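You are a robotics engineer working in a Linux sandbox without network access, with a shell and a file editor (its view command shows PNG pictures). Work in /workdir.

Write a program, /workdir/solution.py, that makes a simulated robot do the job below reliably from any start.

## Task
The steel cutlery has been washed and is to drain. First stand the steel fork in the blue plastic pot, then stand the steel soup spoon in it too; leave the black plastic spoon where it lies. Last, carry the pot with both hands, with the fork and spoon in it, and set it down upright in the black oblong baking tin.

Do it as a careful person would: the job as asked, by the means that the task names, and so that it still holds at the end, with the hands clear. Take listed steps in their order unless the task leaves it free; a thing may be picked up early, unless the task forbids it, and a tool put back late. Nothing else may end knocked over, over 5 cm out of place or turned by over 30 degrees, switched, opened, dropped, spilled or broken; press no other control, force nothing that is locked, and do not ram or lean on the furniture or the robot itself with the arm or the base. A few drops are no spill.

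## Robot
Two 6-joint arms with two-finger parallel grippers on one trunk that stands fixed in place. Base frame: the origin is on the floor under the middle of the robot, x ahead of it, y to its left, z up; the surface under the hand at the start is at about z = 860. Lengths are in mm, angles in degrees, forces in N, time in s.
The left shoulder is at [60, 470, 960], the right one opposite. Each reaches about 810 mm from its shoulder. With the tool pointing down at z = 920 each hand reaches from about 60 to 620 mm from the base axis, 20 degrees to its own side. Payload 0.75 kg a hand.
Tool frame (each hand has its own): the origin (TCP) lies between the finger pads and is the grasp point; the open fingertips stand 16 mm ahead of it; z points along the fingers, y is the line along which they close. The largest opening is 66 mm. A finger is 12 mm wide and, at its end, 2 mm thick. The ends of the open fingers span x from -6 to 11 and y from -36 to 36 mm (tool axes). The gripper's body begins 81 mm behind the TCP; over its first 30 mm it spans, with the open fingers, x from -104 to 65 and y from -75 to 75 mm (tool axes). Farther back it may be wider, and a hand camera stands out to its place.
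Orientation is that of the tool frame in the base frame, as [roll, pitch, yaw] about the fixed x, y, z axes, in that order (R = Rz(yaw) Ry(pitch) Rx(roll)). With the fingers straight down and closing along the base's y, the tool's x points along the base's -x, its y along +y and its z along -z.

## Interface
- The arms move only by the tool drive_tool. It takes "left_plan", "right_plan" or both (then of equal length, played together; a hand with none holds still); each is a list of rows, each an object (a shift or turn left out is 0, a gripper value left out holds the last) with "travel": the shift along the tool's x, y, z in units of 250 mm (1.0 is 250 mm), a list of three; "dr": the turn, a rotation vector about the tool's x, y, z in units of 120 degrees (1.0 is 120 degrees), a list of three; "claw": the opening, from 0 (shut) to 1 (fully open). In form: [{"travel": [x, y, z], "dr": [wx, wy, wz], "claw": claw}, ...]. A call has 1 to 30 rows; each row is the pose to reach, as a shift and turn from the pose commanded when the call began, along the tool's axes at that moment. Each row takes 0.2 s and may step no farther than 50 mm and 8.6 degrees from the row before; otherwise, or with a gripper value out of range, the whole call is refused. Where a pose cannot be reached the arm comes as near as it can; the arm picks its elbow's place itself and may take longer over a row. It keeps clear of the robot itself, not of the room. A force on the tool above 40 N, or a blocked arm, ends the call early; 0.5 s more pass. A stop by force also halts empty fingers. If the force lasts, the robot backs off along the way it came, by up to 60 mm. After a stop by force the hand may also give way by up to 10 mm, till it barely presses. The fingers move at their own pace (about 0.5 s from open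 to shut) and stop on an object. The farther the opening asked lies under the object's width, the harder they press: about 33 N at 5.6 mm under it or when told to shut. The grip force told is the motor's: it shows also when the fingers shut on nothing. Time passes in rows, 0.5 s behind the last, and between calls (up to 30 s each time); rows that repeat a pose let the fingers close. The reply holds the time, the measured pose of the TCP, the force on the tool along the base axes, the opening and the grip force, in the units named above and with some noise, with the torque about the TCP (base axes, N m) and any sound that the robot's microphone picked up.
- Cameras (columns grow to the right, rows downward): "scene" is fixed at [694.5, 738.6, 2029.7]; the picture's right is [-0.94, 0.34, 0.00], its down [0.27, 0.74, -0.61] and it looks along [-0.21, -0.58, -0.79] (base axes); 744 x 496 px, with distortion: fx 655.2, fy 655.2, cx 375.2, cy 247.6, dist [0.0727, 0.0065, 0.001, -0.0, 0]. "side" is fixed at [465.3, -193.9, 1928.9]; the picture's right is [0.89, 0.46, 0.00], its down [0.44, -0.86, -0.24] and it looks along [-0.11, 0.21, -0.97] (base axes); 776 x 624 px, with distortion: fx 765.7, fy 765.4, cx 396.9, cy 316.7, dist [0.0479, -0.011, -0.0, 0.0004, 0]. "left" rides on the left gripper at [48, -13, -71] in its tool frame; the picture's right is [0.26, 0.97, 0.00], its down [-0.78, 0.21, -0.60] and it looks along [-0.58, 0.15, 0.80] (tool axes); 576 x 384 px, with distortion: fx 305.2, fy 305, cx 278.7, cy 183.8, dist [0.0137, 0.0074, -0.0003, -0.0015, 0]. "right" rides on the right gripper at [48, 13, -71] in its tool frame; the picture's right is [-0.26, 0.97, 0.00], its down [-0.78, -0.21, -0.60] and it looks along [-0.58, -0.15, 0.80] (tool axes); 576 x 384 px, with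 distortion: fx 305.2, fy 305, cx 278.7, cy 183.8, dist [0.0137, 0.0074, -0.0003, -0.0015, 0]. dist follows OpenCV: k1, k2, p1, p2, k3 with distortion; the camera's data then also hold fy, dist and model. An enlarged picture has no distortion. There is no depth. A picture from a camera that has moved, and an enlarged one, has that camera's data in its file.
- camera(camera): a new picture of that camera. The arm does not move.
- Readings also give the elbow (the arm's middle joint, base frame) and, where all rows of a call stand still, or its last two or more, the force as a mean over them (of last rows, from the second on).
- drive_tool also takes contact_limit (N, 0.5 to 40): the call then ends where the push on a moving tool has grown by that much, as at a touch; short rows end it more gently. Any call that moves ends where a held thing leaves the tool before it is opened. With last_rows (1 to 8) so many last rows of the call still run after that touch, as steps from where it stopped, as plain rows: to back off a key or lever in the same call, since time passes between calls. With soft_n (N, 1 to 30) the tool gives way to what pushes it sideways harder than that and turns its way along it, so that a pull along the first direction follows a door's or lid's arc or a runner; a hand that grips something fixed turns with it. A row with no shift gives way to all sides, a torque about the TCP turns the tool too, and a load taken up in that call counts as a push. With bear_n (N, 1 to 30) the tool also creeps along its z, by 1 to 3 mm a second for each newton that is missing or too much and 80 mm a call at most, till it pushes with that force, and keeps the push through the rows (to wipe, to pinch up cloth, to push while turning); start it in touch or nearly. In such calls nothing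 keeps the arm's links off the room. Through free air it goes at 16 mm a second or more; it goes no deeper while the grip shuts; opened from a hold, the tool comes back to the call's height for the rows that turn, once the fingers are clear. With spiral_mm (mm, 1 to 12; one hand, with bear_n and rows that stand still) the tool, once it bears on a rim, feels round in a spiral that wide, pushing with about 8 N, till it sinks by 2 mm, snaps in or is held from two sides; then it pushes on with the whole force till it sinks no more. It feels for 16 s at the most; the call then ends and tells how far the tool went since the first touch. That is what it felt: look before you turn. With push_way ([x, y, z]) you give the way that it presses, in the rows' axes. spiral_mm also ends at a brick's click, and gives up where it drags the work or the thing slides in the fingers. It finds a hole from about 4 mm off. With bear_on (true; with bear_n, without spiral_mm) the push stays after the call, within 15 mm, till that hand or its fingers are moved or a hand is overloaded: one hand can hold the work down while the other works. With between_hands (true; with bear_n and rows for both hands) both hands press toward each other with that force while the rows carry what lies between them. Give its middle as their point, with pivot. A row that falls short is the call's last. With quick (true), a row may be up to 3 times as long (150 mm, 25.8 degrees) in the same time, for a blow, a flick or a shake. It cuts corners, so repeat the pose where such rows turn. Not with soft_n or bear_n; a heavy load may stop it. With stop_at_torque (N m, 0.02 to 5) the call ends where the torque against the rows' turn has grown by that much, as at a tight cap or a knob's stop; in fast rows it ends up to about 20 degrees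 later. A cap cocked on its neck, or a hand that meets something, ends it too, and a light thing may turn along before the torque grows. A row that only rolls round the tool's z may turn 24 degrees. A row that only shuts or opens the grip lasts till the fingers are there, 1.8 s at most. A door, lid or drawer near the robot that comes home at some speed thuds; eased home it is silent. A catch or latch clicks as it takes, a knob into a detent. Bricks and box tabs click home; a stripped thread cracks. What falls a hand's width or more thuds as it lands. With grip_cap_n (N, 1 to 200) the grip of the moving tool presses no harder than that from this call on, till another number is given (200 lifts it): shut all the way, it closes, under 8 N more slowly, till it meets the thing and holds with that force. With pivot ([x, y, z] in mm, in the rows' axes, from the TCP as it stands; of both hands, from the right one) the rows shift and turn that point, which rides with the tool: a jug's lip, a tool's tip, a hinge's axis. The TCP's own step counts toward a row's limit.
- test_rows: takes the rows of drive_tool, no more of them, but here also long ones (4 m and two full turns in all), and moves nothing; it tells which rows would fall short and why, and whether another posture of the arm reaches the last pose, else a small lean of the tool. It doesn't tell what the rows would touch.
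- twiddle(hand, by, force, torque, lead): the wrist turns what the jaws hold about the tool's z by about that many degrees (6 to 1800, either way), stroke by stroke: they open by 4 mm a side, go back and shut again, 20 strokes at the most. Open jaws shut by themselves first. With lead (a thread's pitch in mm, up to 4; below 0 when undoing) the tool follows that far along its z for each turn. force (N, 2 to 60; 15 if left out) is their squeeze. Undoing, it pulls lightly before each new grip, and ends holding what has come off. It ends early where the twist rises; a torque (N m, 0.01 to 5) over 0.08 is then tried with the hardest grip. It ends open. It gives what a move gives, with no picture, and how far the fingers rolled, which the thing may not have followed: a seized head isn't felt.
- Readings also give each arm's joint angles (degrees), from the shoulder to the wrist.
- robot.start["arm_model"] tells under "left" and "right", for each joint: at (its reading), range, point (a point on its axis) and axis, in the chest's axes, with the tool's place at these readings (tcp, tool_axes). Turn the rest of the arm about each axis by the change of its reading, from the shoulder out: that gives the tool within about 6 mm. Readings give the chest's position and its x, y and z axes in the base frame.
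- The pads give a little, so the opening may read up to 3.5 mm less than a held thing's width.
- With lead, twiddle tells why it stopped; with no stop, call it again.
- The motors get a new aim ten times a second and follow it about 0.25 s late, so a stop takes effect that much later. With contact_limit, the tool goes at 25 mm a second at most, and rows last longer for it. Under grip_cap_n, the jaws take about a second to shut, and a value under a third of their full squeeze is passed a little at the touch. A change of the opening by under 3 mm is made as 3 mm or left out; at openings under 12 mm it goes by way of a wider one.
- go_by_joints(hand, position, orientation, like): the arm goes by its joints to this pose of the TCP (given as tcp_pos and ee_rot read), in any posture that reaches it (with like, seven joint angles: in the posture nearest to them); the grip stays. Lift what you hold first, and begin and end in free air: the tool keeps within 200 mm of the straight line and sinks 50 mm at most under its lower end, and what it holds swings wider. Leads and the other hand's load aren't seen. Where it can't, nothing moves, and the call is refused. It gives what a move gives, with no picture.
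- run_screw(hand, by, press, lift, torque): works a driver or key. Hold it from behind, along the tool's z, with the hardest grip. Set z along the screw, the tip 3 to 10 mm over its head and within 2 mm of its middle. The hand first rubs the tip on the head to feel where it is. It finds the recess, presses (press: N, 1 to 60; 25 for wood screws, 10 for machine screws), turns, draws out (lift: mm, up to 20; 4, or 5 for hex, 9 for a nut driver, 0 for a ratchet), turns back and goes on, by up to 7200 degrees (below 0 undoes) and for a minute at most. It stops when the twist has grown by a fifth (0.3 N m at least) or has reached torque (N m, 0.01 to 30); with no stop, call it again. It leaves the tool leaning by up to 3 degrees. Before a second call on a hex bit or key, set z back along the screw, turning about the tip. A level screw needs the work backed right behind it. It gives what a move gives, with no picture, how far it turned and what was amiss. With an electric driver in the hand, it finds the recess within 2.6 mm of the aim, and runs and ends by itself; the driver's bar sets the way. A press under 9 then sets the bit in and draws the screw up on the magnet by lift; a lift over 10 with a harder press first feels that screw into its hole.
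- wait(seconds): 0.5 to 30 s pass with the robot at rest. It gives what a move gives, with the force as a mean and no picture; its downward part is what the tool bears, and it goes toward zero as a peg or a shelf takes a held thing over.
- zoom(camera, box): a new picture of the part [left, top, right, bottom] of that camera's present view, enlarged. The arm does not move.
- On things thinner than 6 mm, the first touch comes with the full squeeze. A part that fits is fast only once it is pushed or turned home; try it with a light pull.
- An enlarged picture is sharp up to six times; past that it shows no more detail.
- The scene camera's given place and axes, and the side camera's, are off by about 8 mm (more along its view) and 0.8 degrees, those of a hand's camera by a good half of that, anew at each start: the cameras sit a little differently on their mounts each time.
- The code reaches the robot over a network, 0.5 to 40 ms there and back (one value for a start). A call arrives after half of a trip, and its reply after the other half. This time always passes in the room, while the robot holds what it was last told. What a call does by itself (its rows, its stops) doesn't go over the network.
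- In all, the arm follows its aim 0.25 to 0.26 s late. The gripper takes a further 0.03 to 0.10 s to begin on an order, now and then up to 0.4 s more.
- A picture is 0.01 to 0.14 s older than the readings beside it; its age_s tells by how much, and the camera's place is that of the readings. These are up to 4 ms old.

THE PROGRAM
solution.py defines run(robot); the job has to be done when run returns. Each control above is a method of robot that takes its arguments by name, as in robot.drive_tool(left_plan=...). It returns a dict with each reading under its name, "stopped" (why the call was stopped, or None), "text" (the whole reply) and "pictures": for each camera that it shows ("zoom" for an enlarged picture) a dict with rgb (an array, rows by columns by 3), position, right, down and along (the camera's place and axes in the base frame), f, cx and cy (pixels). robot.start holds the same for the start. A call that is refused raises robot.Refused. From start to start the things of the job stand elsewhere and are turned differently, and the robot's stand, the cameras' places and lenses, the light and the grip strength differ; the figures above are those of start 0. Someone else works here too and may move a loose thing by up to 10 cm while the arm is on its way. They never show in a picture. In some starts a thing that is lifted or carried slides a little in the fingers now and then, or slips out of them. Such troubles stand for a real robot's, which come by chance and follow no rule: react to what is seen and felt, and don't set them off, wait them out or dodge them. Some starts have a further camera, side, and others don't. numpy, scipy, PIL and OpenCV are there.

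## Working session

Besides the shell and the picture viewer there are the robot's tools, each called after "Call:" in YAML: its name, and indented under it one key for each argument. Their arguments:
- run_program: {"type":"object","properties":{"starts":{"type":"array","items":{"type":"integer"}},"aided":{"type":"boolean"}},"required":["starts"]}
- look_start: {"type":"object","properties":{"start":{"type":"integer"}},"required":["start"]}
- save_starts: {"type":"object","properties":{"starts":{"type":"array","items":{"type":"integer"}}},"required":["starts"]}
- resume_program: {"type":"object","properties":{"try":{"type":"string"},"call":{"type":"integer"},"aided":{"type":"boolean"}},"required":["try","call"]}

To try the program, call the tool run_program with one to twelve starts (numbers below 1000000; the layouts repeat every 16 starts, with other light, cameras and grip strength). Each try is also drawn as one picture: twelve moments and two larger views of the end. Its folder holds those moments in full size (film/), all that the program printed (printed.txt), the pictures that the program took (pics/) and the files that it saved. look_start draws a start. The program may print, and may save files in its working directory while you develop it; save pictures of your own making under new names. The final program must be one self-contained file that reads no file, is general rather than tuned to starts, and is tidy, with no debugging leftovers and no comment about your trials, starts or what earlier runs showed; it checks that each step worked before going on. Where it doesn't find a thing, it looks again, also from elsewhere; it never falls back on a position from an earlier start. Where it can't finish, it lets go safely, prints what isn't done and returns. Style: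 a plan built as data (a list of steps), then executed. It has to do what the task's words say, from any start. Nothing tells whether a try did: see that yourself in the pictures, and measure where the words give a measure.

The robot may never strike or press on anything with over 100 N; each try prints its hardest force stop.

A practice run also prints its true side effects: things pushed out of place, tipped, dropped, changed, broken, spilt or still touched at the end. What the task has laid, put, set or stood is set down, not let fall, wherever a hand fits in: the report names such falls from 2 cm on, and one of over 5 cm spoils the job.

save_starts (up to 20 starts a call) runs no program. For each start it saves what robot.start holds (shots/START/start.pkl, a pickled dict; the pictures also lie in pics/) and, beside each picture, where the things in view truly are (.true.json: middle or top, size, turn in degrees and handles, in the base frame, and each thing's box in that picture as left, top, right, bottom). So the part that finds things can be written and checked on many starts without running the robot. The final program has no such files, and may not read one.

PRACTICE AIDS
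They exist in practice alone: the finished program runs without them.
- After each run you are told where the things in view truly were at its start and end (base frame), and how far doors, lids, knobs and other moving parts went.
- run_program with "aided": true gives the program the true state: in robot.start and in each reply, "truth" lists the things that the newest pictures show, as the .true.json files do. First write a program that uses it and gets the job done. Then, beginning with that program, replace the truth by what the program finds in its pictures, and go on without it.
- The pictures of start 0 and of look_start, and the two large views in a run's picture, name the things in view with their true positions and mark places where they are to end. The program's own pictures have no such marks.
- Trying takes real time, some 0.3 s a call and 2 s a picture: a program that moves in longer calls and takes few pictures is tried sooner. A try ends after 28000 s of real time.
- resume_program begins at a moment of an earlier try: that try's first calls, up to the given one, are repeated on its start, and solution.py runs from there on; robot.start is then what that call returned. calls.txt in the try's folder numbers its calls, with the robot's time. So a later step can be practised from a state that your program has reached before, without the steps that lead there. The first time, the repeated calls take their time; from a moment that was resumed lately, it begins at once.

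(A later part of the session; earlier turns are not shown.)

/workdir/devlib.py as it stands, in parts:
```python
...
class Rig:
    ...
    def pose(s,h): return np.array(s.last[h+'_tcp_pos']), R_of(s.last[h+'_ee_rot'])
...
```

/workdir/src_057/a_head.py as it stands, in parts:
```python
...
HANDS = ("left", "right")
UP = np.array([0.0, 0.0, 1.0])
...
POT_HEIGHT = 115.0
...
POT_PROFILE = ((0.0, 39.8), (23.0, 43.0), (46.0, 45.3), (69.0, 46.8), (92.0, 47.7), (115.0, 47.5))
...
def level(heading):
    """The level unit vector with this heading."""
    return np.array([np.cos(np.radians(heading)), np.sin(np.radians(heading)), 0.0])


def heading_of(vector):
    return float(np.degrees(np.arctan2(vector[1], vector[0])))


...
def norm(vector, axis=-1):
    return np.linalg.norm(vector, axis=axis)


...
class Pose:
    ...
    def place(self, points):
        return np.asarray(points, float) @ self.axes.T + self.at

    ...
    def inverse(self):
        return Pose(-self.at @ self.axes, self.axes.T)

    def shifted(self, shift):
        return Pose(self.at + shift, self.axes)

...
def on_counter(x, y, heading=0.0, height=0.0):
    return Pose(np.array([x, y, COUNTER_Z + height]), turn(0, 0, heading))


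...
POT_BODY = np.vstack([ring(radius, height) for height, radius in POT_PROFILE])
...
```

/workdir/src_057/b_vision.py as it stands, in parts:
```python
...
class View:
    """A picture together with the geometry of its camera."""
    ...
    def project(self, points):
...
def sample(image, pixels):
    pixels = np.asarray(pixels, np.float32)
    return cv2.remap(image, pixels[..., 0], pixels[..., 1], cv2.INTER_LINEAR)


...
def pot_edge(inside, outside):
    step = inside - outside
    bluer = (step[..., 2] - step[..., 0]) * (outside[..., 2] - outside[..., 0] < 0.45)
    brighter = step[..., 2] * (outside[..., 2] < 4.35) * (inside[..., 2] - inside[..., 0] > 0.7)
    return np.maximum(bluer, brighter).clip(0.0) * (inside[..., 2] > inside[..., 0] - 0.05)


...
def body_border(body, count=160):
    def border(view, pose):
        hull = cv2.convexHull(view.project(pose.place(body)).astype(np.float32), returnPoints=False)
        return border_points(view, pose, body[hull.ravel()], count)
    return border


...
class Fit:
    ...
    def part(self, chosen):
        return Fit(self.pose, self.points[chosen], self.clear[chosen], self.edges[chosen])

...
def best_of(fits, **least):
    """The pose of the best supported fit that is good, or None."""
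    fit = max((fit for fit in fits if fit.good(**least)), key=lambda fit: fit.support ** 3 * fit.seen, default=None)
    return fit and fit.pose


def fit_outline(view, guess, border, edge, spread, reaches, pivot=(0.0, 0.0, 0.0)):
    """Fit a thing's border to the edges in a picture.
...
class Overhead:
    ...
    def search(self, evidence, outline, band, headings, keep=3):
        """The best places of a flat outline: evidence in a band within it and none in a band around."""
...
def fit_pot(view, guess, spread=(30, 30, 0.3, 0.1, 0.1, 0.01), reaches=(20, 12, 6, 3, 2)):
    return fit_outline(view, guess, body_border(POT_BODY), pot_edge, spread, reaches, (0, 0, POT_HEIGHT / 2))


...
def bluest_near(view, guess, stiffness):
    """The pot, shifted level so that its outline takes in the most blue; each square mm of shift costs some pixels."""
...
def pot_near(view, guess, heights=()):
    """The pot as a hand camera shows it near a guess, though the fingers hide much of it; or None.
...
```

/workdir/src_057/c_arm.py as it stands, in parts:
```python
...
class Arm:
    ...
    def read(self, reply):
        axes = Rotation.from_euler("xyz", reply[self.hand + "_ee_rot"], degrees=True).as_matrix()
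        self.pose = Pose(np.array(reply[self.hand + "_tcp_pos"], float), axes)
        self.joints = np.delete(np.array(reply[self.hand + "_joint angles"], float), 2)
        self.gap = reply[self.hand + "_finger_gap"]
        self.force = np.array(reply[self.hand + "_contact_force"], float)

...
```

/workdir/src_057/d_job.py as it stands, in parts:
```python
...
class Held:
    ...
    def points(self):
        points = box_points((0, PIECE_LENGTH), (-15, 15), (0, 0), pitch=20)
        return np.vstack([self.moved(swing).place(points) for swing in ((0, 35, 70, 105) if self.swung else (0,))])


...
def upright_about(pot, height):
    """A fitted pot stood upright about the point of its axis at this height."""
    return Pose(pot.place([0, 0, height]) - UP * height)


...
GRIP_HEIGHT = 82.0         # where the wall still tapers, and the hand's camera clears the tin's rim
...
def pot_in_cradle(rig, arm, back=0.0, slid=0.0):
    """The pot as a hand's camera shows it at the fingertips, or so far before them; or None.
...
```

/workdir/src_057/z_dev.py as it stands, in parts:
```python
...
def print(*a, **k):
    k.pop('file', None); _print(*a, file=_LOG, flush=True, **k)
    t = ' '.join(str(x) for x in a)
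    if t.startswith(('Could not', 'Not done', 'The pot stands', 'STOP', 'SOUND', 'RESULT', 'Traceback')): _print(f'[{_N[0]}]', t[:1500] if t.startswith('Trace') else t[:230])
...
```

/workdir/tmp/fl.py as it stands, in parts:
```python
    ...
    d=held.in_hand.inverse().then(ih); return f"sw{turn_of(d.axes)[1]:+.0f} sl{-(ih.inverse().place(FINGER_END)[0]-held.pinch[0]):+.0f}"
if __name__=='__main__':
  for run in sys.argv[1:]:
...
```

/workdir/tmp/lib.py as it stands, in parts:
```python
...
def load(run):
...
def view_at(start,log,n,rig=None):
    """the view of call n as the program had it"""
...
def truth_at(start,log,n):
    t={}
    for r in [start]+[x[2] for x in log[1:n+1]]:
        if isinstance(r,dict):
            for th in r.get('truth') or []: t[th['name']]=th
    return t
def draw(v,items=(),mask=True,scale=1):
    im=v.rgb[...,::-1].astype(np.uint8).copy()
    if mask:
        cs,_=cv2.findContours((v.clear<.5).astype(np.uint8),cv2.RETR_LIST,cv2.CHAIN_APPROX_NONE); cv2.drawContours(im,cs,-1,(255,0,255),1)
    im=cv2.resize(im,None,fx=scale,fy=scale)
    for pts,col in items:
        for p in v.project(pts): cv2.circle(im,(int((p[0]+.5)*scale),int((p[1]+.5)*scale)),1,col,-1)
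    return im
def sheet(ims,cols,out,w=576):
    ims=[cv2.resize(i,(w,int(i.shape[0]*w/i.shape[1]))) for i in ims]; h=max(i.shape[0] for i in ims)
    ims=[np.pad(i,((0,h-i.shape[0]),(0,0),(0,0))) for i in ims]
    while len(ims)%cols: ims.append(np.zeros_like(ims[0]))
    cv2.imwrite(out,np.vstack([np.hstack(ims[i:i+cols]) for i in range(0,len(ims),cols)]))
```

View /workdir/tmp/a.png

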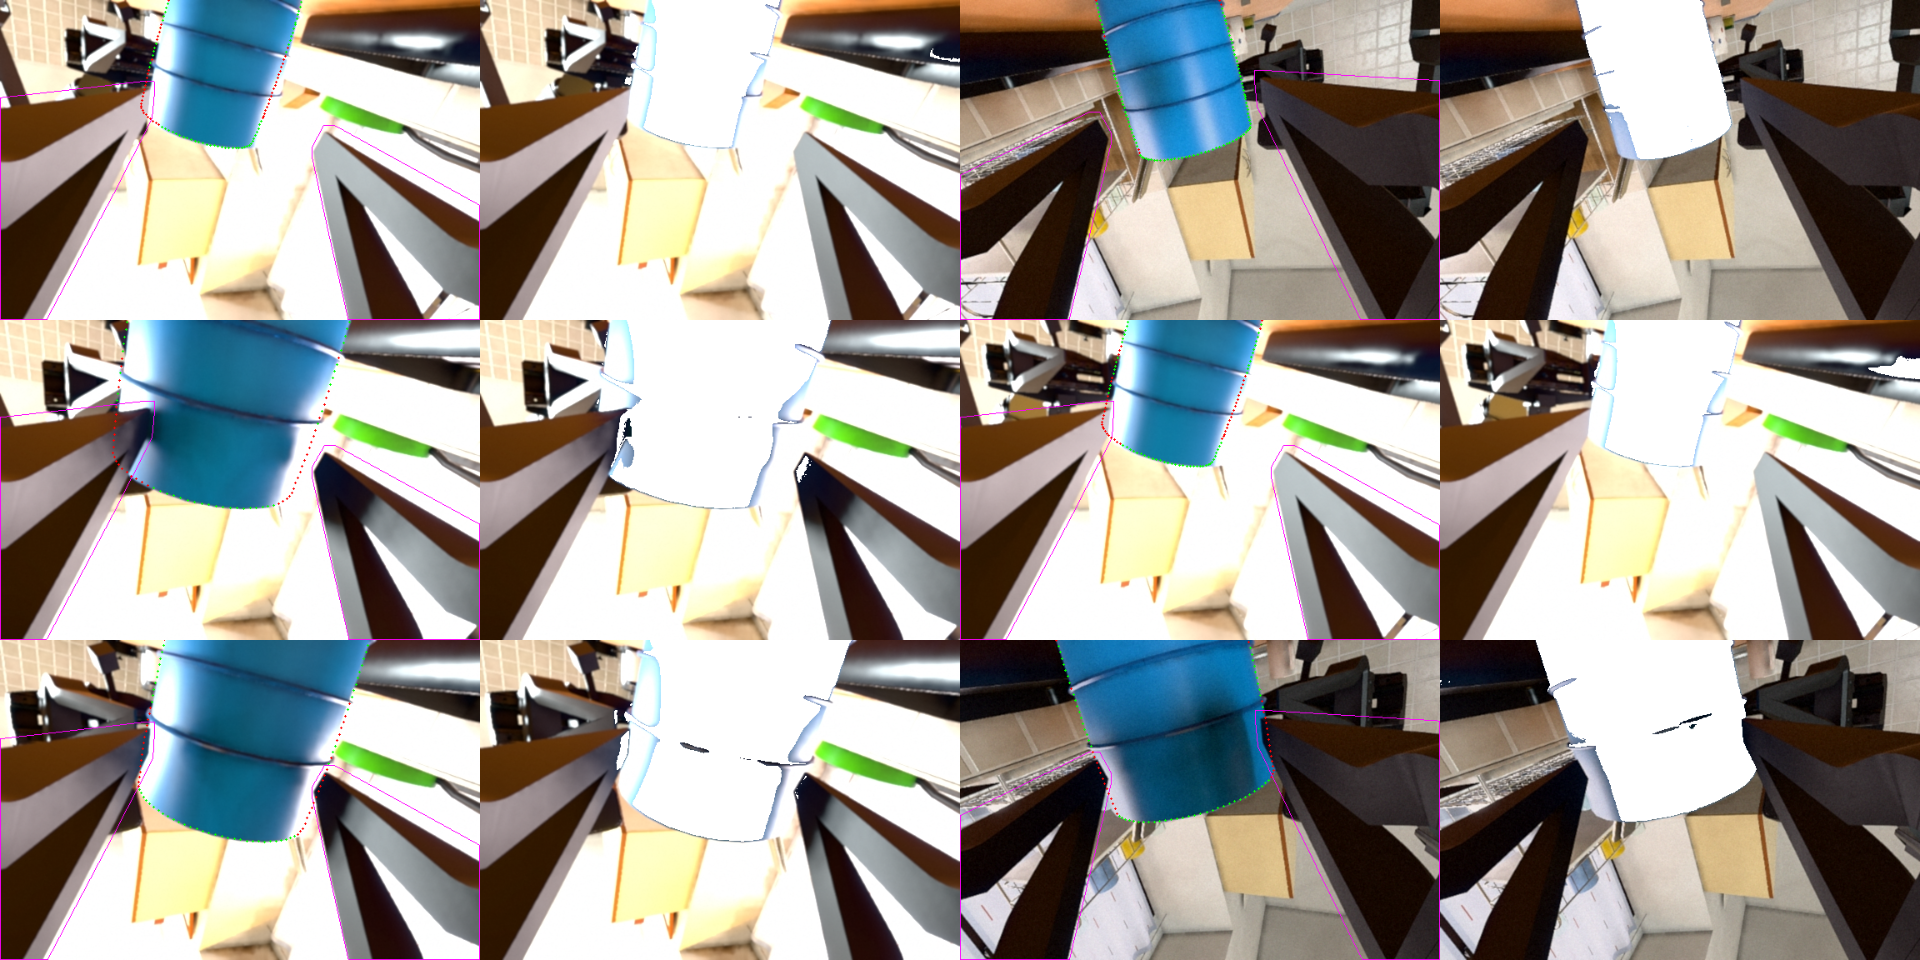

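```bash
cd /workdir && cat > tmp/st.py <<'E'
import re,glob,numpy as np
np.set_printoptions(precision=1,suppress=True,linewidth=190)
R=[]
for f in sorted(glob.glob('/workdir/runs/0[56][0-9]_start*/trace.txt')):
    for blk in open(f).read().split('== ')[1:]:
        if not blk.startswith('take the pot'): continue
        L=re.findall(r'\[(\d+)\] best_of (pot_near|pot_in_cradle) (.*?) \[\] -> (?:<\[(.*?)\]|None)',blk)
        sv=re.search(r'survey  \[\] -> \{pot: <\[(.*?)\]',blk)
        if len(L)<6 or not all(l[3] for l in L): print('short',f[14:-10],[(l[0],l[2]) for l in L][-1:]); continue
        P=np.array([[float(x) for x in l[3].split()] for l in L]); S=[max(float(x.split('/')[1]) for x in l[2].split()) for l in L]
        s=np.array([float(x) for x in sv.group(1).split()])
        for h in (0,1):
            sg=-1 if h==0 else 1
            R.append((f[14:-10],'lr'[h],int(L[h][0]),S[h],S[h+2],S[h+4],sg*(P[h]-P[h+4])[1],sg*(P[h+2]-P[h+4])[1],np.linalg.norm((P[h+4]-s)[:2]),np.linalg.norm((P[4]-P[5])[:2])))
A=np.array([r[3:] for r in R]); print(len(R)); print(np.percentile(A,[0,2,10,50,90,98,100],axis=0).round(2).tolist())
for r in R:
    if min(r[3:6])<.7 or abs(r[6])>12: print(r[:3],np.round(r[3:],2).tolist())
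E
python3 tmp/st.py; grep -h -A6 "== see the pot" runs/05[1-7]_start*/trace.txt runs/061*/trace.txt | grep -c find_pot; for f in runs/05[1-7]_start*/trace.txt runs/061*/trace.txt; do awk '/== see the pot/{s=1} s&&/best_of find_pot/{print $4; exit}' $f; done | sort | uniq -c | tr '\n' ';'; awk '/== see the pot/{s=1} s&&/find_pot|survey  /' runs/061_start300012/trace.txt; awk '/== set the pot down in/{s=1} s' runs/061_start300012/trace.txt | grep "cutlery pot\|steady\|Could\|STOP" | tail -32 | cut -c1-150
```

```text
short 053_start135 [('152', '0.44/0.56 0.44/0.57 0.51/0.22')]
short 053_start135 [('173', '0.47/0.53 0.46/0.53 0.51/0.21')]
short 053_start135 [('193', '0.45/0.53 0.43/0.57 0.46/0.55')]
short 061_start300012 [('158', '0.41/0.57 0.39/0.25 0.41/0.54 0.36/0.28 0.54/0.45')]
short 061_start300012 [('178', '0.64/0.47 0.58/0.48 0.81/0.54 0.57/0.49 0.80/0.57')]
short 061_start300012 [('201', '0.41/0.55 0.39/0.56 0.41/0.57 0.36/0.00 0.54/0.40')]
short 061_start300012 [('219', '0.65/0.44 0.56/0.47 0.79/0.57 0.56/0.42 0.78/0.56')]
148
[[0.64, 0.66, 0.7, -5.1, -8.3, 1.1, 11.09], [0.7, 0.71, 0.72, -4.61, -2.21, 3.49, 12.67], [0.76, 0.78, 0.77, -2.06, -0.93, 5.73, 14.88], [0.91, 0.89, 0.88, 0.9, 0.6, 16.23, 19.93], [0.97, 0.95, 0.94, 3.28, 1.8, 28.72, 32.32], [0.99, 0.96, 0.95, 26.63, 2.63, 35.47, 43.2], [1.0, 0.97, 0.98, 31.3, 3.2, 41.98, 43.98]]
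('051_start103', 'l', 149) [0.76, 0.68, 0.87, 2.5, 0.9, 15.38, 18.48]
('051_start104', 'l', 245) [0.76, 0.81, 0.74, 14.0, 0.2, 33.41, 14.85]
('052_start113', 'r', 182) [0.64, 0.9, 0.8, 28.7, -1.8, 13.96, 23.13]
('052_start118', 'l', 156) [0.68, 0.84, 0.84, 1.1, 0.2, 6.58, 15.69]
('052_start122', 'r', 175) [0.75, 0.8, 0.78, 29.0, 0.0, 11.89, 12.67]
('052_start123', 'l', 151) [0.78, 0.89, 0.86, 13.4, 1.7, 6.9, 15.71]
('054_start139', 'l', 160) [0.7, 0.8, 0.85, 20.5, -1.0, 35.44, 17.27]
('057_start168', 'l', 169) [0.76, 0.89, 0.81, 18.2, 1.4, 23.79, 12.79]
('061_start300012', 'l', 240) [0.65, 0.66, 0.72, 31.3, -8.3, 39.41, 16.91]
('061_start300012', 'r', 241) [0.95, 0.93, 0.88, 26.5, 3.2, 41.98, 16.91]
0
      1 1.00/0.36;      1 1.00/0.66;      1 1.00/0.69;      2 1.00/0.71;      1 1.00/0.72;      1 1.00/0.73;      1 1.00/0.74;      1 1.00/0.76;      2 1.00/0.79;      1 1.00/0.81;      1 1.00/0.82;      1 1.00/0.84;      1 1.00/0.85;      1 1.00/0.86;      3 1.00/0.88;      2 1.00/0.89;      2 1.00/0.90;      2 1.00/0.91;      3 1.00/0.92;      3 1.00/0.93;      5 1.00/0.94;      1 1.00/0.95;      5 1.00/0.96;      7 1.00/0.97;      5 1.00/0.98;      7 1.00/0.99;     12 1.00/1.00;   [342] best_of find_pot 1.00/0.36 [] -> None
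   [342] find_pot  [] -> None
   [344] best_of find_pot 1.00/0.60 [] -> <[578.3 182.9 860. ] h-0 t0.0>
   [344] find_pot  [] -> <[578.3 182.9 860. ] h-0 t0.0>
   [356] survey  [] -> {pot: <[578.3 182.9 860. ] h-0 t0.0>, tin: <[633.2 203.2 860. ] h98 t0.0>}
      TRUTH [296] cutlery pot ([611.0, 88.0, 974.0], -136.0, 2) [915.0, 1032.0]
   [296] steady meant=[590.9 115.3 915. ] h-15 force 0.0 slid 0.0 trims [array([0.7, 0.3, 0.4]), array([ 0.4,  0.5, -0.4])]
      TRUTH [299] cutlery pot ([611.0, 88.0, 963.0], -136.0, 2) [904.0, 1023.0]
      TRUTH [300] cutlery pot ([612.0, 88.0, 963.0], -136.0, 2) [904.0, 1023.0]
   [300] steady meant=[590.9 115.3 907.5] h-15 force -2.3 slid 0.0 trims [array([0.1, 0.3, 1.6]), array([-0.3,  0.4,  0.7])]
      TRUTH [302] cutlery pot ([613.0, 89.0, 961.0], -136.0, 1) [902.0, 1019.0]
      TRUTH [303] cutlery pot ([613.0, 89.0, 960.0], -136.0, 2) [901.0, 1019.0]
   [303] steady meant=[590.9 115.3 900. ] h-15 force 2.0 slid 0.0 trims [array([-0.8, -0. , -0.6]), array([-0.9, -0.2, -1.4])]
      TRUTH [304] cutlery pot ([613.0, 89.0, 960.0], -136.0, 1) [900.0, 1019.0]
      TRUTH [306] cutlery pot ([612.0, 89.0, 952.0], -136.0, 2) [893.0, 1012.0]
   [307] steady meant=[590.9 115.3 890. ] h-15 force 4.0 slid 0.0 trims [array([-0.5, -0.5, -1.6]), array([-0.3, -0.3, -2.4])]
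      TRUTH [309] cutlery pot ([611.0, 88.0, 950.0], -136.0, 4) [889.0, 1012.0]
   [310] steady meant=[590.9 115.3 880. ] h-15 force 12.1 slid 0.0 trims [array([-0.3, -0.2, -5. ]), array([-0. , -0.3, -7. ])]
      TRUTH [311] cutlery pot ([611.0, 87.0, 950.0], -136.0, 4) [888.0, 1012.0]
      TRUTH [313] cutlery pot ([611.0, 87.0, 950.0], -136.0, 5) [887.0, 1013.0]
      TRUTH [314] cutlery pot ([611.0, 86.0, 949.0], -136.0, 6) [886.0, 1013.0]
   [314] steady meant=[590.9 115.3 876. ] h-15 force 15.6 slid 0.0 trims [array([-0.2,  0. , -6.5]), array([ 0.5, -0.3, -7. ])]
      TRUTH [316] cutlery pot ([611.0, 85.0, 948.0], -137.0, 10) [880.0, 1016.0]
      TRUTH [317] cutlery pot ([611.0, 85.0, 947.0], -137.0, 10) [879.0, 1016.0]
   [317] steady meant=[590.9 115.3 872. ] h-15 force 16.5 slid 0.0 trims [array([-0.3, -0.4, -5.9]), array([ 0.4, -0.2, -7. ])]
      TRUTH [319] cutlery pot ([609.0, 86.0, 946.0], -137.0, 14) [874.0, 1017.0]
[321] t=517.1 move<press_in_place<steady_pot l n=4 p=[603.9 131.5 946.7] d=[-0.6 -1.   2. ] dR=[-0.1 -0.3  0.3] F=[8.5, 10.5, 5.6] gap=65.9 g=0.5
[321] t=517.1 move<press_in_place<steady_pot r n=4 p=[590.4  45.2 959. ] d=[ 0.4  0.5 14.5] dR=[ 0.6 -1.3 -0.1] F=[-0.6, -8.6, 9.6] gap=65.9 g=0.3
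   [321] steady meant=[590.9 115.3 857.8] h-15 force -6.6 slid 10.2 trims [array([-2.1,  2.9, 15.5]), array([-1.5,  4.1, 11.4])]
      TRUTH [323] cutlery pot ([608.0, 90.0, 944.0], -137.0, 16) [871.0, 1017.0]
      TRUTH [324] cutlery pot ([607.0, 90.0, 944.0], -137.0, 16) [871.0, 1017.0]
   [324] steady meant=[590.9 115.3 853.8] h-15 force -3.0 slid 10.2 trims [array([-1.5,  0.5,  5. ]), array([-0.7,  1.4, -2. ])]
      TRUTH [326] cutlery pot ([608.0, 91.0, 944.0], -137.0, 16) [871.0, 1017.0]
   [327] steady meant=[590.9 115.3 849.8] h-15 force 0.8 slid 10.2 trims [array([-1.3,  0.2,  2.9]), array([-0.9,  0.7, -3.7])]
      TRUTH [329] cutlery pot ([606.0, 94.0, 943.0], -137.0, 16) [869.0, 1016.0]
   [330] steady meant=[590.9 115.3 845.8] h-15 force 4.2 slid 10.2 trims [array([-0.8, -0.6,  1.3]), array([-0.4, -0.4, -5.4])]
      TRUTH [341] cutlery pot ([590.0, 147.0, 907.0], -152.0, 87) [839.0, 975.0]
```

```bash
cd /workdir && cat > tmp/mkside.py <<'E'
exec(open('/workdir/tmp/lib.py').read())
import re
D=[]
for f in sorted(glob.glob('/workdir/runs/0[56][0-9]_start*/trace.txt')):
    run=f[14:-10]
    if not os.path.exists(f'runs/{run}/log.pkl') or run.startswith(('050','056')): continue
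    start=None; blks=[b for b in open(f).read().split('== ')[1:] if b.startswith('take the pot')]; ref=None; items=[]
    for blk in blks[::-1]:
        L=re.findall(r'\[(\d+)\] best_of (pot_near|pot_in_cradle) (.*?) \[\] -> (?:<\[(.*?)\]|None)',blk)
        sv=re.search(r'survey  \[\] -> \{pot: <\[(.*?)\]',blk)
        if not L: continue
        if start is None: start,log=load(run)
        s=np.array([float(x) for x in sv.group(1).split()])
        if len(L)>=6 and all(l[3] for l in L):
            ref=[]
            for l in L[4:6]:
                v,rig=view_at(start,log,int(l[0])); arm=rig.arms[log[int(l[0])][1]['camera']]
                class R: look=staticmethod(lambda c: v)
                ref.append(upright_about(pot_in_cradle(R,arm,10.),GRIP_HEIGHT).at)
        if ref is None: continue
        for i,l in enumerate(L[:4]):
            n=int(l[0]); v,rig=view_at(start,log,n); h=i%2; r=ref[h]
            if run=='061_start300012':
                r=np.array(truth_at(start,log,n)['cutlery pot']['centre'])*[1,1,0]+r-[405,145,0]
            v.rgb=v.rgb.astype(np.uint8); v.logs=None; v.clear=v.clear.astype(np.uint8)
            D.append(dict(run=run,n=n,h=h,stage=i//2,view=vars(v),guess=s,ref=r,way=level(heading_of(rig.arms[HANDS[h]].pose.axes[:,2]))))
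pickle.dump(D,open('tmp/side.pkl','wb')); print(len(D))
E
time python3 tmp/mkside.py
```

```text
Still running in the background as job /tmp/bash_jobs.1000/0ac0ba21e5b8 (pid 9869).
```

```bash
cd /workdir && cat > tmp/sidelib.py <<'E'
exec(open('/workdir/tmp/lib.py').read())
def getD():
    D=pickle.load(open('tmp/side.pkl','rb'))
    return D
def mkview(d):
    v=View.__new__(View); v.__dict__.update(d['view']); v.rgb=v.rgb.astype(np.float32); v.clear=v.clear.astype(np.float32)
    v.logs=np.log(cv2.GaussianBlur(v.rgb,(0,0),.7)+10.); return v
def ridge_points(view,pose,count=16,span=48):
    facing=heading_of(pose.inverse().place(view.eye))
    return [np.array([level(facing+a+da)*r+UP*h for h,r in POT_PROFILE[1:-1] for a in np.linspace(-span,span,count)]) for da in (0,SENSE*.1)]
SENSE=1
E
cat > tmp/v61b.py <<'E'
exec(open('/workdir/tmp/sidelib.py').read())
start,log=load('061_start300012'); ims=[]
for n in (153,154,158,251):
    v,rig=view_at(start,log,n); t=truth_at(start,log,n)['cutlery pot']['centre']
    g=on_counter(t[0],t[1])
    f=max((fit_pot(v,g.shifted(np.array([x,y,z])),(12,12,10,3,3,.01),(9,5,3,2,1.5)) for x in (0,12) for y in (-8,0,8) for z in (0,10)),key=lambda f:f.support)
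    its=[(f.pose.place(ridge_points(v,f.pose)[0]),(0,255,255)),(f.pose.place(f.points[f.edges>0]),(0,255,0)),(f.pose.place(f.points[f.edges==0]),(0,0,255))]
    ims.append(draw(v,its,scale=2.5)[:620,250:1150])
sheet(ims,2,'tmp/a.png',900)
E
python3 tmp/v61b.py; cat /tmp/bash_jobs.1000/0ac0ba21e5b8/std*
```

```text
(no output)
```

View /workdir/tmp/a.png

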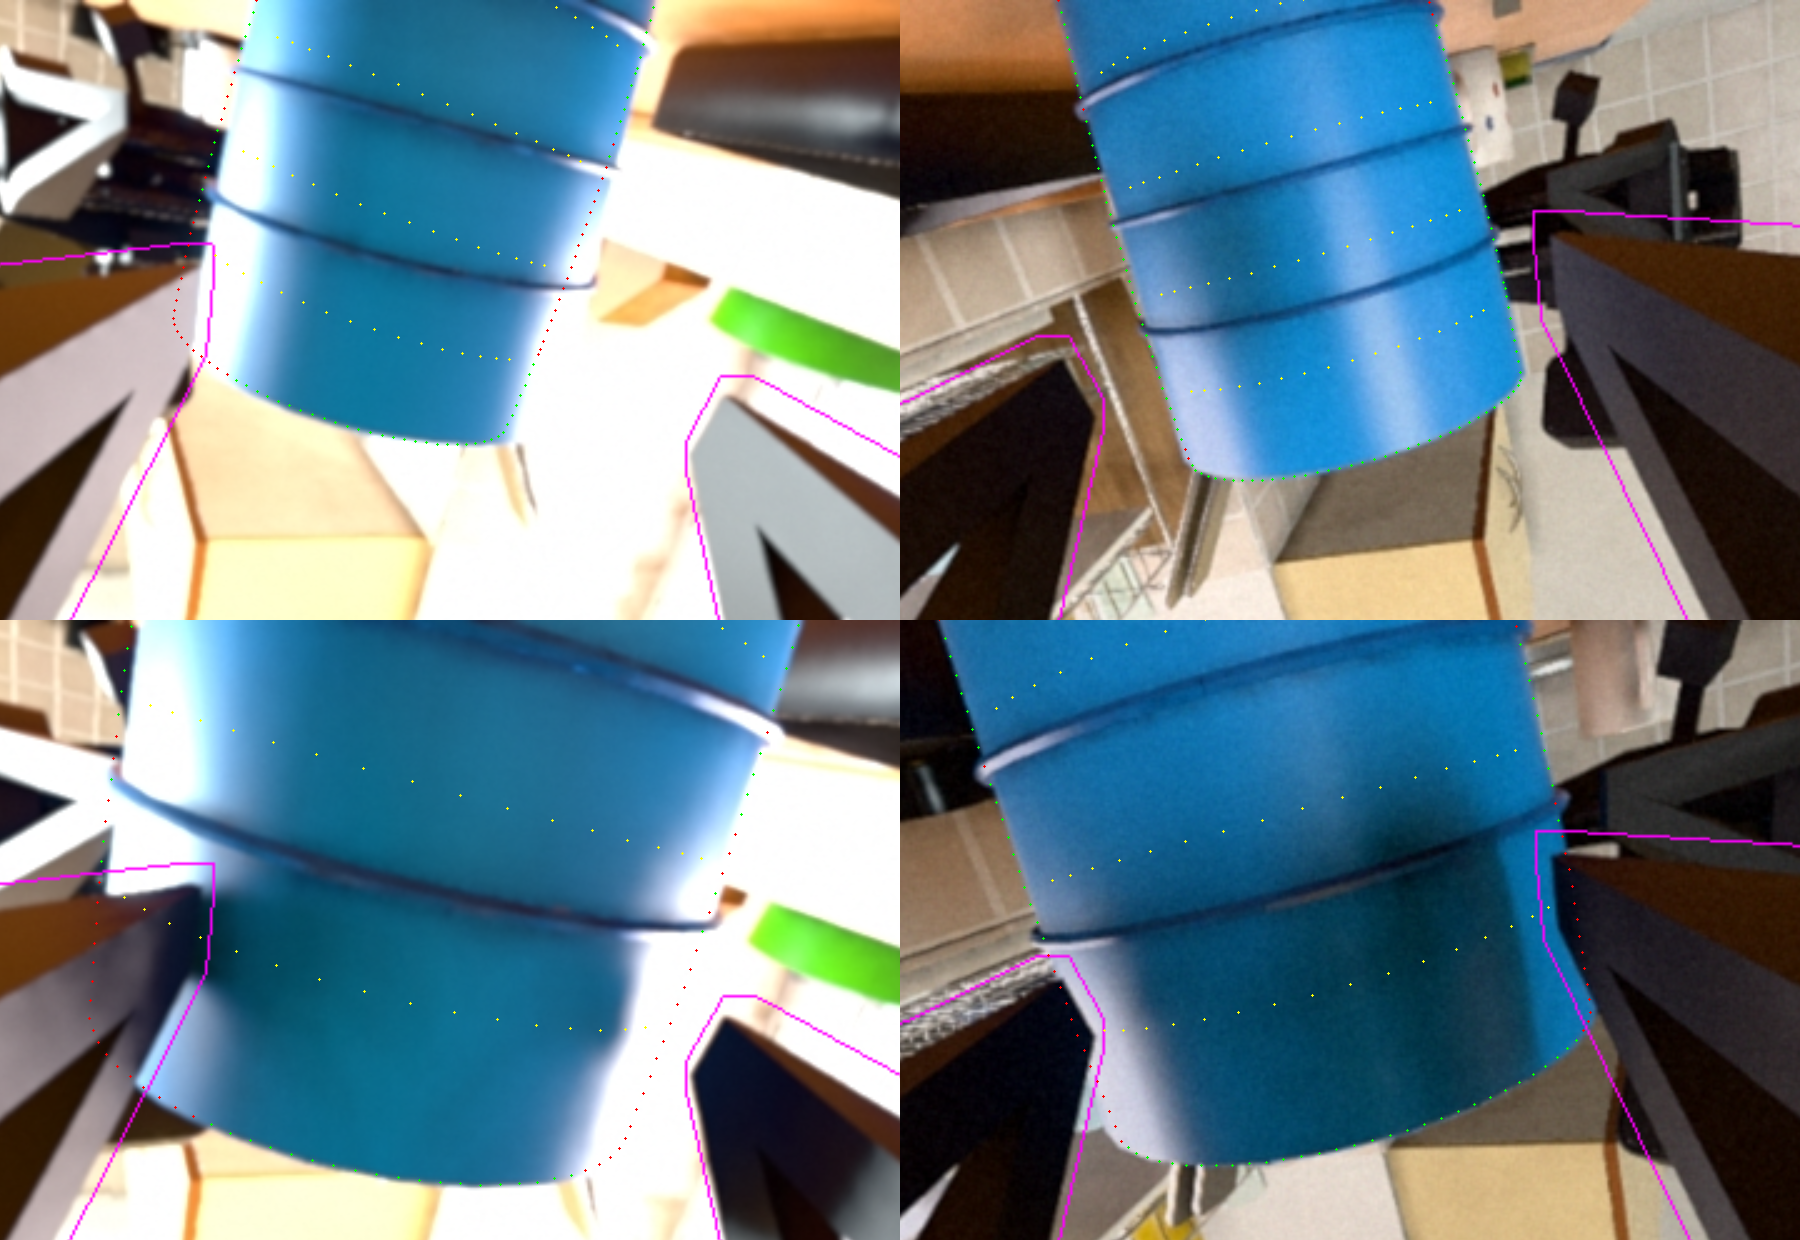

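```bash
cd /workdir && for i in $(seq 50); do [ -f /tmp/bash_jobs.1000/0ac0ba21e5b8/rc ] && break; sleep 10; done; cat /tmp/bash_jobs.1000/0ac0ba21e5b8/std*; cat > tmp/rh.py <<'E'
exec(open('/workdir/tmp/sidelib.py').read())
D=getD(); H=np.arange(10,112,.5); R=np.interp(H,*np.array(POT_PROFILE).T)+.7; out={0:[],1:[]}
for d in D[::3]:
    v=mkview(d); f=max((fit_pot(v,Pose(d['ref']+UP*z),(6,6,6,3,3,.01),(5,3,2,1.5)) for z in (-4,4)),key=lambda f:f.support)
    if f.support<.9: continue
    p=f.pose; fac=heading_of(p.inverse().place(v.eye))
    P=np.array([[level(fac+a)*r+UP*h for a in np.linspace(-40,40,21)] for h,r in zip(H,R)]); px=v.project(p.place(P))
    c=sample(v.logs,px)[...,1]; ok=sample(v.clear,px)>.99
    c=np.where(ok,c-cv2.blur(c,(1,21)),np.nan); c[~(cv2.erode(ok.astype(np.uint8),np.ones((21,1)))>0)]=np.nan
    out[d['stage']].append(np.nanmean(c,1))
import warnings
for s in out:
    A=np.array(out[s]); m=np.nanmean(A,0); print(s,len(A),[(h,round(x,2)) for h,x in zip(H.tolist(),m.tolist()) if x<-.04])
    for lo,hi in ((15,40),(40,64),(64,90)):
        k=(H>lo)&(H<hi); z=[H[k][np.nanargmin(a[k])] for a in A if np.isfinite(a[k]).mean()>.6]; print(lo,len(z),np.percentile(z,[10,50,90]) if z else '')
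E
python3 -W ignore tmp/rh.py
```

```text
real	19m47.221s
user	19m37.517s
sys	0m2.443s
306
0 32 [(24.5, -0.05), (25.0, -0.15), (25.5, -0.18), (26.0, -0.17), (26.5, -0.09), (51.5, -0.08), (52.0, -0.18), (52.5, -0.23), (53.0, -0.19), (53.5, -0.06), (77.0, -0.06), (77.5, -0.16), (78.0, -0.27), (78.5, -0.32), (79.0, -0.24), (79.5, -0.12)]
15 7 [25.3 26.  26.5]
40 27 [52.  52.5 53.2]
64 32 [78.  78.5 79. ]
1 15 [(25.0, -0.08), (25.5, -0.13), (26.0, -0.29), (26.5, -0.5), (27.0, -0.22), (29.0, -0.07), (51.0, -0.04), (51.5, -0.11), (52.0, -0.23), (52.5, -0.27), (53.0, -0.18), (53.5, -0.06), (77.0, -0.09), (77.5, -0.22), (78.0, -0.38), (78.5, -0.46), (79.0, -0.33), (79.5, -0.09)]
15 2 [26.5 26.5 26.5]
40 15 [52.  52.5 53. ]
64 15 [78.  78.5 78.8]
```

```bash
cd /workdir && cat > tmp/ridge.py <<'E'
exec(open('/workdir/tmp/sidelib.py').read())
RID=((25.0,44.0),(51.5,46.4),(77.5,47.9))
def mk(count,gain,span):
    def border(view,pose):
        facing=heading_of(pose.inverse().place(view.eye))
        ridges=(np.array([level(facing+a+da)*r+UP*h for h,r in RID for a in np.linspace(-span,span,count)]) for da in (0,-.1))
        return [np.vstack(p) for p in zip(body_border(POT_BODY)(view,pose),ridges)]
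    def edge(i,o):
        r=gain*(i[160:,:,1]-o[160:,:,1]).clip(0,.4)*(i[160:,:,2]>i[160:,:,0]+.2)
        return np.vstack([pot_edge(i[:160],o[:160]),r])
    return border,edge
def side(view,guess,heights,count=24,gain=2.5,span=55):
    nearest,*others=(bluest_near(view,guess.shifted(UP*z),.03) for z in (0.,*heights))
    seeds=[nearest.shifted(UP*z) for z in (0.,-10.,10.)]+others
    fits=[fit_outline(view,s,*mk(count,gain,span),(12,12,10,3,3,.01),(9,5,3,2,1.5),(0,0,POT_HEIGHT/2)) for s in seeds]
    return fits
if __name__=='__main__':
    D=getD(); out=[]
    for d in D[int(sys.argv[1])::2]:
        v=mkview(d); g=Pose(d['guess']) if d['stage']==0 else Pose(d['ref']+d['way']*6)
        old=pot_near(v,g,(-14.,14.)); fits=side(v,g,(-14.,14.)); new=best_of(fits,seen=.15,support=.6)
        e=[None if p is None else (upright_about(p,GRIP_HEIGHT).at-d['ref'])@np.array([d['way'],np.cross(UP,d['way']),UP]).T for p in (old,new)]
        f=max(fits,key=lambda f:f.support**3*f.seen)
        out.append((d['run'],d['n'],d['stage'],*e,f.support,f.part(np.arange(len(f.points))>=160).support))
    pickle.dump(out,open(f'tmp/ridge{sys.argv[1]}.pkl','wb'))
E
cat > tmp/ridgesum.py <<'E'
import pickle,numpy as np
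np.set_printoptions(precision=1,suppress=True,linewidth=190)
R=sum((pickle.load(open(f'/workdir/tmp/ridge{i}.pkl','rb')) for i in (0,1)),[])
for s in (0,1):
    for k in (3,4):
        E=np.array([r[k] for r in R if r[2]==s and r[k] is not None]); print('stage',s,'old new'.split()[k-3],'none',sum(r[k] is None for r in R if r[2]==s),*(np.percentile(E[:,j],[0,5,50,95,100]) for j in range(3)))
print(np.percentile([r[5] for r in R],[0,2,10,50]).round(2).tolist(),np.percentile([r[6] for r in R],[0,2,10,50]).round(2).tolist())
for r in R:
    if any(e is None or abs(e).max()>8 for e in r[3:5]): print(*r[:5],round(r[5],2),round(r[6],2))
E
time (OMP_NUM_THREADS=1 python3 tmp/ridge.py 0 & OMP_NUM_THREADS=1 python3 tmp/ridge.py 1; wait); python3 tmp/ridgesum.py
```

```text
stage 0 old none 2 [-5.  -2.6  0.8  4.9 57.1] [-10.   -4.9   0.2   4.6   8.7] [-8.8 -6.7 -0.6  2.5 21.2]
stage 0 new none 5 [-2.6 -0.1  3.4  6.7 11.7] [-9.5 -4.9  0.1  4.6  7.5] [-9.3 -7.4 -1.2  1.8  3. ]
stage 1 old none 2 [-3.9 -0.5  0.8  2.2  3.6] [-4.3 -1.6  0.1  2.   2.4] [-2.6 -1.8  0.   0.9  1.3]
stage 1 new none 0 [-0.6  1.1  2.3  4.1  6.6] [-3.3 -1.6  0.1  1.9  2.6] [-2.5 -1.8 -0.6  0.5  1.4]
[0.51, 0.64, 0.78, 0.87] [0.39, 0.81, 0.96, 1.0]
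051_start104 245 0 [20.5  4.7  2.7] [ 6.   2.2 -1.7] 0.83 0.95
053_start131 144 0 [ -3.6 -10.   -6.2] [ 2.7 -9.  -6.3] 0.89 1.0
054_start139 160 0 [26.7  6.8  4. ] [-1.9  1.7 -3.4] 0.77 0.97
055_start146 143 0 [ 5.2 -2.7 -1.8] [ 8.1 -2.4 -2.8] 0.86 1.0
055_start147 154 0 [ 0.3 -8.8 -5.3] [ 2.1 -8.9 -6.1] 0.87 1.0
057_start162 159 0 [-1.8 -4.6 -4.8] [ 8.2 -2.1 -3.5] 0.84 1.0
057_start163 253 0 [-1.3 -9.6 -6.6] [-0.1 -9.5 -7.3] 0.86 1.0
057_start168 169 0 [21.2  8.7  3.3] [-2.6 -0.8 -4.5] 0.83 0.94
061_start300012 240 0 [57.1  3.4 21.2] None 0.57 0.51
061_start300012 219 0 None None 0.52 0.41
061_start300012 178 0 None None 0.51 0.4
052_start119 152 0 [-0.9 -0.9 -8.8] [ 0.8 -0.7 -9.3] 0.91 1.0
053_start135 214 0 [-2.6 -0.  -8.1] [-0.1  0.  -8.6] 0.88 1.0
053_start135 173 0 [-2.6  0.4 -7.9] [-0.2  0.4 -8.7] 0.89 1.0
054_start135 160 0 [-1.7  0.3 -8.1] [ 0.6  0.4 -8.8] 0.86 1.0
054_start139 161 0 [ 8.8  7.9 -1.3] [11.7  7.5 -1.3] 0.94 1.0
055_start151 173 0 [ 0.3  0.3 -8.6] [ 2.1  0.4 -9. ] 0.87 1.0
061_start300012 196 0 [22.9  7.2  7.1] None 0.55 0.48
061_start300012 201 1 None [-0.4 -0.5 -1.5] 0.62 0.78
061_start300012 153 0 [25.7  7.9  6.9] None 0.51 0.39
061_start300012 158 1 None [ 0.1 -0.4 -1.7] 0.63 0.83
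real	1m29.658s
user	2m56.167s
sys	0m0.694s
```

```bash
cd /workdir && sed -i 's/RID=.*/RID=((24.3,44.0),(50.8,46.4),(77.0,47.9))/; s/seeds=\[nearest.shifted(UP\*z) for z in (0.,-10.,10.)\]+others/seeds=[p.shifted(UP*z) for p in (nearest,guess) for z in (0.,-10.,10.)]+others/' tmp/ridge.py && (OMP_NUM_THREADS=1 python3 tmp/ridge.py 0 & OMP_NUM_THREADS=1 python3 tmp/ridge.py 1; wait); python3 tmp/ridgesum.py; cat > tmp/r61.py <<'E'
__name__='x'; exec(open('/workdir/tmp/ridge.py').read())
ims=[]
for d in getD():
    if d['run']=='061_start300012' and d['h']==0 and d['stage']==0:
        v=mkview(d); fits=side(v,Pose(d['guess']),(-14.,14.)); print(d['n'],d['guess'],d['ref'])
        for f in fits: print('   ',upright_about(f.pose,82).at-d['ref'],round(f.pose.tilt,1),round(f.seen,2),round(f.support,2),round(f.part(np.arange(len(f.points))>=160).support,2))
        f=max(fits,key=lambda f:f.support**3*f.seen)
        ims.append(draw(v,[(f.pose.place(f.points[f.edges>0]),(0,255,0)),(f.pose.place(f.points[f.edges==0]),(0,0,255))],scale=2.5)[:520,250:950])
sheet(ims,3,'tmp/a.png',600)
E
python3 tmp/r61.py
```

```text
stage 0 old none 2 [-5.  -2.6  0.8  4.9 57.1] [-10.   -4.9   0.2   4.6   8.7] [-8.8 -6.7 -0.6  2.5 21.2]
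stage 0 new none 5 [-0.2  1.8  4.6  7.7 12.6] [-9.4 -4.9 -0.1  4.5  7.4] [-9.4 -6.7 -1.   2.   3.4]
stage 1 old none 2 [-3.9 -0.5  0.8  2.2  3.6] [-4.3 -1.6  0.1  2.   2.4] [-2.6 -1.8  0.   0.9  1.3]
stage 1 new none 0 [0.1 1.8 3.  4.8 7.3] [-3.2 -2.   0.1  2.   2.5] [-2.5 -1.7 -0.4  0.7  1.8]
[0.54, 0.64, 0.76, 0.84] [0.47, 0.82, 0.96, 1.0]
051_start104 245 0 [20.5  4.7  2.7] [ 7.7  2.5 -1.3] 0.84 1.0
053_start128 160 0 [4.8 1.5 0.5] [ 8.2  2.5 -0.2] 0.79 1.0
053_start131 144 0 [ -3.6 -10.   -6.2] [ 3.6 -9.  -6.2] 0.88 1.0
054_start139 160 0 [26.7  6.8  4. ] [ 0.7  3.1 -3.2] 0.79 1.0
054_start140 155 0 [3.9 0.4 0.4] [ 8.2  1.4 -0. ] 0.82 1.0
055_start146 143 0 [ 5.2 -2.7 -1.8] [ 9.9 -2.  -2.2] 0.85 1.0
055_start147 154 0 [ 0.3 -8.8 -5.3] [ 3.2 -8.9 -5.7] 0.84 1.0
057_start162 159 0 [-1.8 -4.6 -4.8] [10.1 -1.7 -3.1] 0.85 1.0
057_start163 253 0 [-1.3 -9.6 -6.6] [ 1.1 -9.4 -6.9] 0.82 1.0
057_start168 169 0 [21.2  8.7  3.3] [-0.2 -1.4 -3.8] 0.78 0.89
061_start300012 240 0 [57.1  3.4 21.2] None 0.57 0.55
061_start300012 219 0 None None 0.54 0.5
061_start300012 178 0 None None 0.54 0.48
052_start119 152 0 [-0.9 -0.9 -8.8] [ 1.1 -0.7 -9.4] 0.84 1.0
053_start135 214 0 [-2.6 -0.  -8.1] [ 5.7 -2.3 -7.5] 0.82 1.0
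053_start135 173 0 [-2.6  0.4 -7.9] [ 0.6  0.5 -8.5] 0.85 1.0
054_start135 160 0 [-1.7  0.3 -8.1] [ 6.2 -1.9 -7.9] 0.83 1.0
054_start139 161 0 [ 8.8  7.9 -1.3] [12.6  7.4 -1.1] 0.91 1.0
055_start151 173 0 [ 0.3  0.3 -8.6] [ 2.2  0.5 -9. ] 0.74 0.47
057_start168 170 0 [ 4.2 -1.7 -3.7] [ 8.6 -2.3 -1.3] 0.86 0.91
061_start300012 196 0 [22.9  7.2  7.1] None 0.57 0.5
061_start300012 201 1 None [ 0.1 -0.6 -1.5] 0.64 0.86
061_start300012 153 0 [25.7  7.9  6.9] None 0.54 0.52
061_start300012 158 1 None [ 0.6 -0.7 -1.7] 0.62 0.86
240 [388.4 173.1 859.9] [382.9 167.2 862.3]
    [12.8 -9.4  5.9] 7.9 0.71 0.56 0.52
    [ 16.3 -26.9 -23.8] 4.5 0.53 0.42 0.47
    [12.5 -9.6  5.7] 7.6 0.71 0.56 0.52
    [12.5 -9.4  5.8] 7.7 0.71 0.57 0.55
    [12.5 -9.4  5.7] 7.8 0.71 0.55 0.53
    [12.4 -9.4  5.9] 7.8 0.71 0.57 0.56
    [ 17.4 -31.5 -28.9] 4.5 0.5 0.5 0.82
    [ 14.  -14.2   7.5] 6.5 0.73 0.55 0.51
219 [388.  179.9 859.8] [382.9 167.2 862.3]
    [ 24.7 -26.   -1.1] 2.6 0.7 0.38 0.46
    [ 31.8 -41.3 -23.9] 4.9 0.55 0.43 0.31
    [17.  -7.5  7. ] 8.7 0.71 0.54 0.5
    [15.3 -2.3  0.5] 3.7 0.68 0.44 0.54
    [15.2 -2.2  0.5] 3.7 0.68 0.44 0.54
    [15.  -1.8  0.6] 2.8 0.68 0.42 0.52
    [ 27.5 -33.  -27.1] 2.3 0.51 0.44 0.65
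    [ 18.9 -12.2   8.3] 7.0 0.74 0.53 0.53
196 [386.9 174.2 859.9] [381.9 168.2 862.3]
    [12.3 -9.6  5.9] 7.7 0.7 0.54 0.51
    [ 16.3 -27.9 -15.9] 3.3 0.6 0.24 0.0
    [12.2 -9.7  5.9] 7.7 0.7 0.55 0.51
    [12.2 -9.4  6. ] 7.9 0.7 0.55 0.5
    [12.2 -9.6  5.8] 7.6 0.69 0.55 0.5
    [12.1 -9.7  5.8] 7.5 0.7 0.57 0.55
    [ 16.8 -31.7 -28.9] 4.2 0.49 0.5 0.81
    [ 13.2 -14.2   7.6] 6.6 0.72 0.57 0.5
178 [387.  181.2 859.8] [381.9 168.2 862.3]
    [ 25.  -25.3  -1.4] 2.8 0.71 0.37 0.43
    [ 32.2 -40.3 -25. ] 4.3 0.56 0.4 0.38
    [17.1 -6.3  6.9] 8.9 0.72 0.54 0.46
    [15.7 -3.1  0.7] 4.3 0.69 0.48 0.62
    [15.8 -3.5  1. ] 4.8 0.7 0.5 0.64
    [15.9 -3.3  0.9] 4.3 0.69 0.49 0.62
    [ 27.7 -32.1 -27.9] 3.0 0.52 0.47 0.71
    [ 18.9 -10.5   8. ] 7.5 0.74 0.54 0.48
153 [384.3 176.9 859.9] [378.9 171.2 862.3]
    [13.1 -9.2  5.6] 7.4 0.72 0.53 0.49
    [ 17.2 -27.5 -20.5] 3.7 0.55 0.35 0.31
    [13.1 -9.4  5.6] 7.4 0.72 0.54 0.49
    [12.9 -9.1  5.5] 7.4 0.71 0.53 0.48
    [12.9 -9.3  5.5] 7.1 0.72 0.54 0.51
    [12.8 -9.3  5.5] 7.2 0.72 0.54 0.49
    [ 17.9 -31.6 -28.1] 3.6 0.51 0.47 0.68
    [ 14.3 -15.1   7.9] 6.3 0.75 0.54 0.52
```

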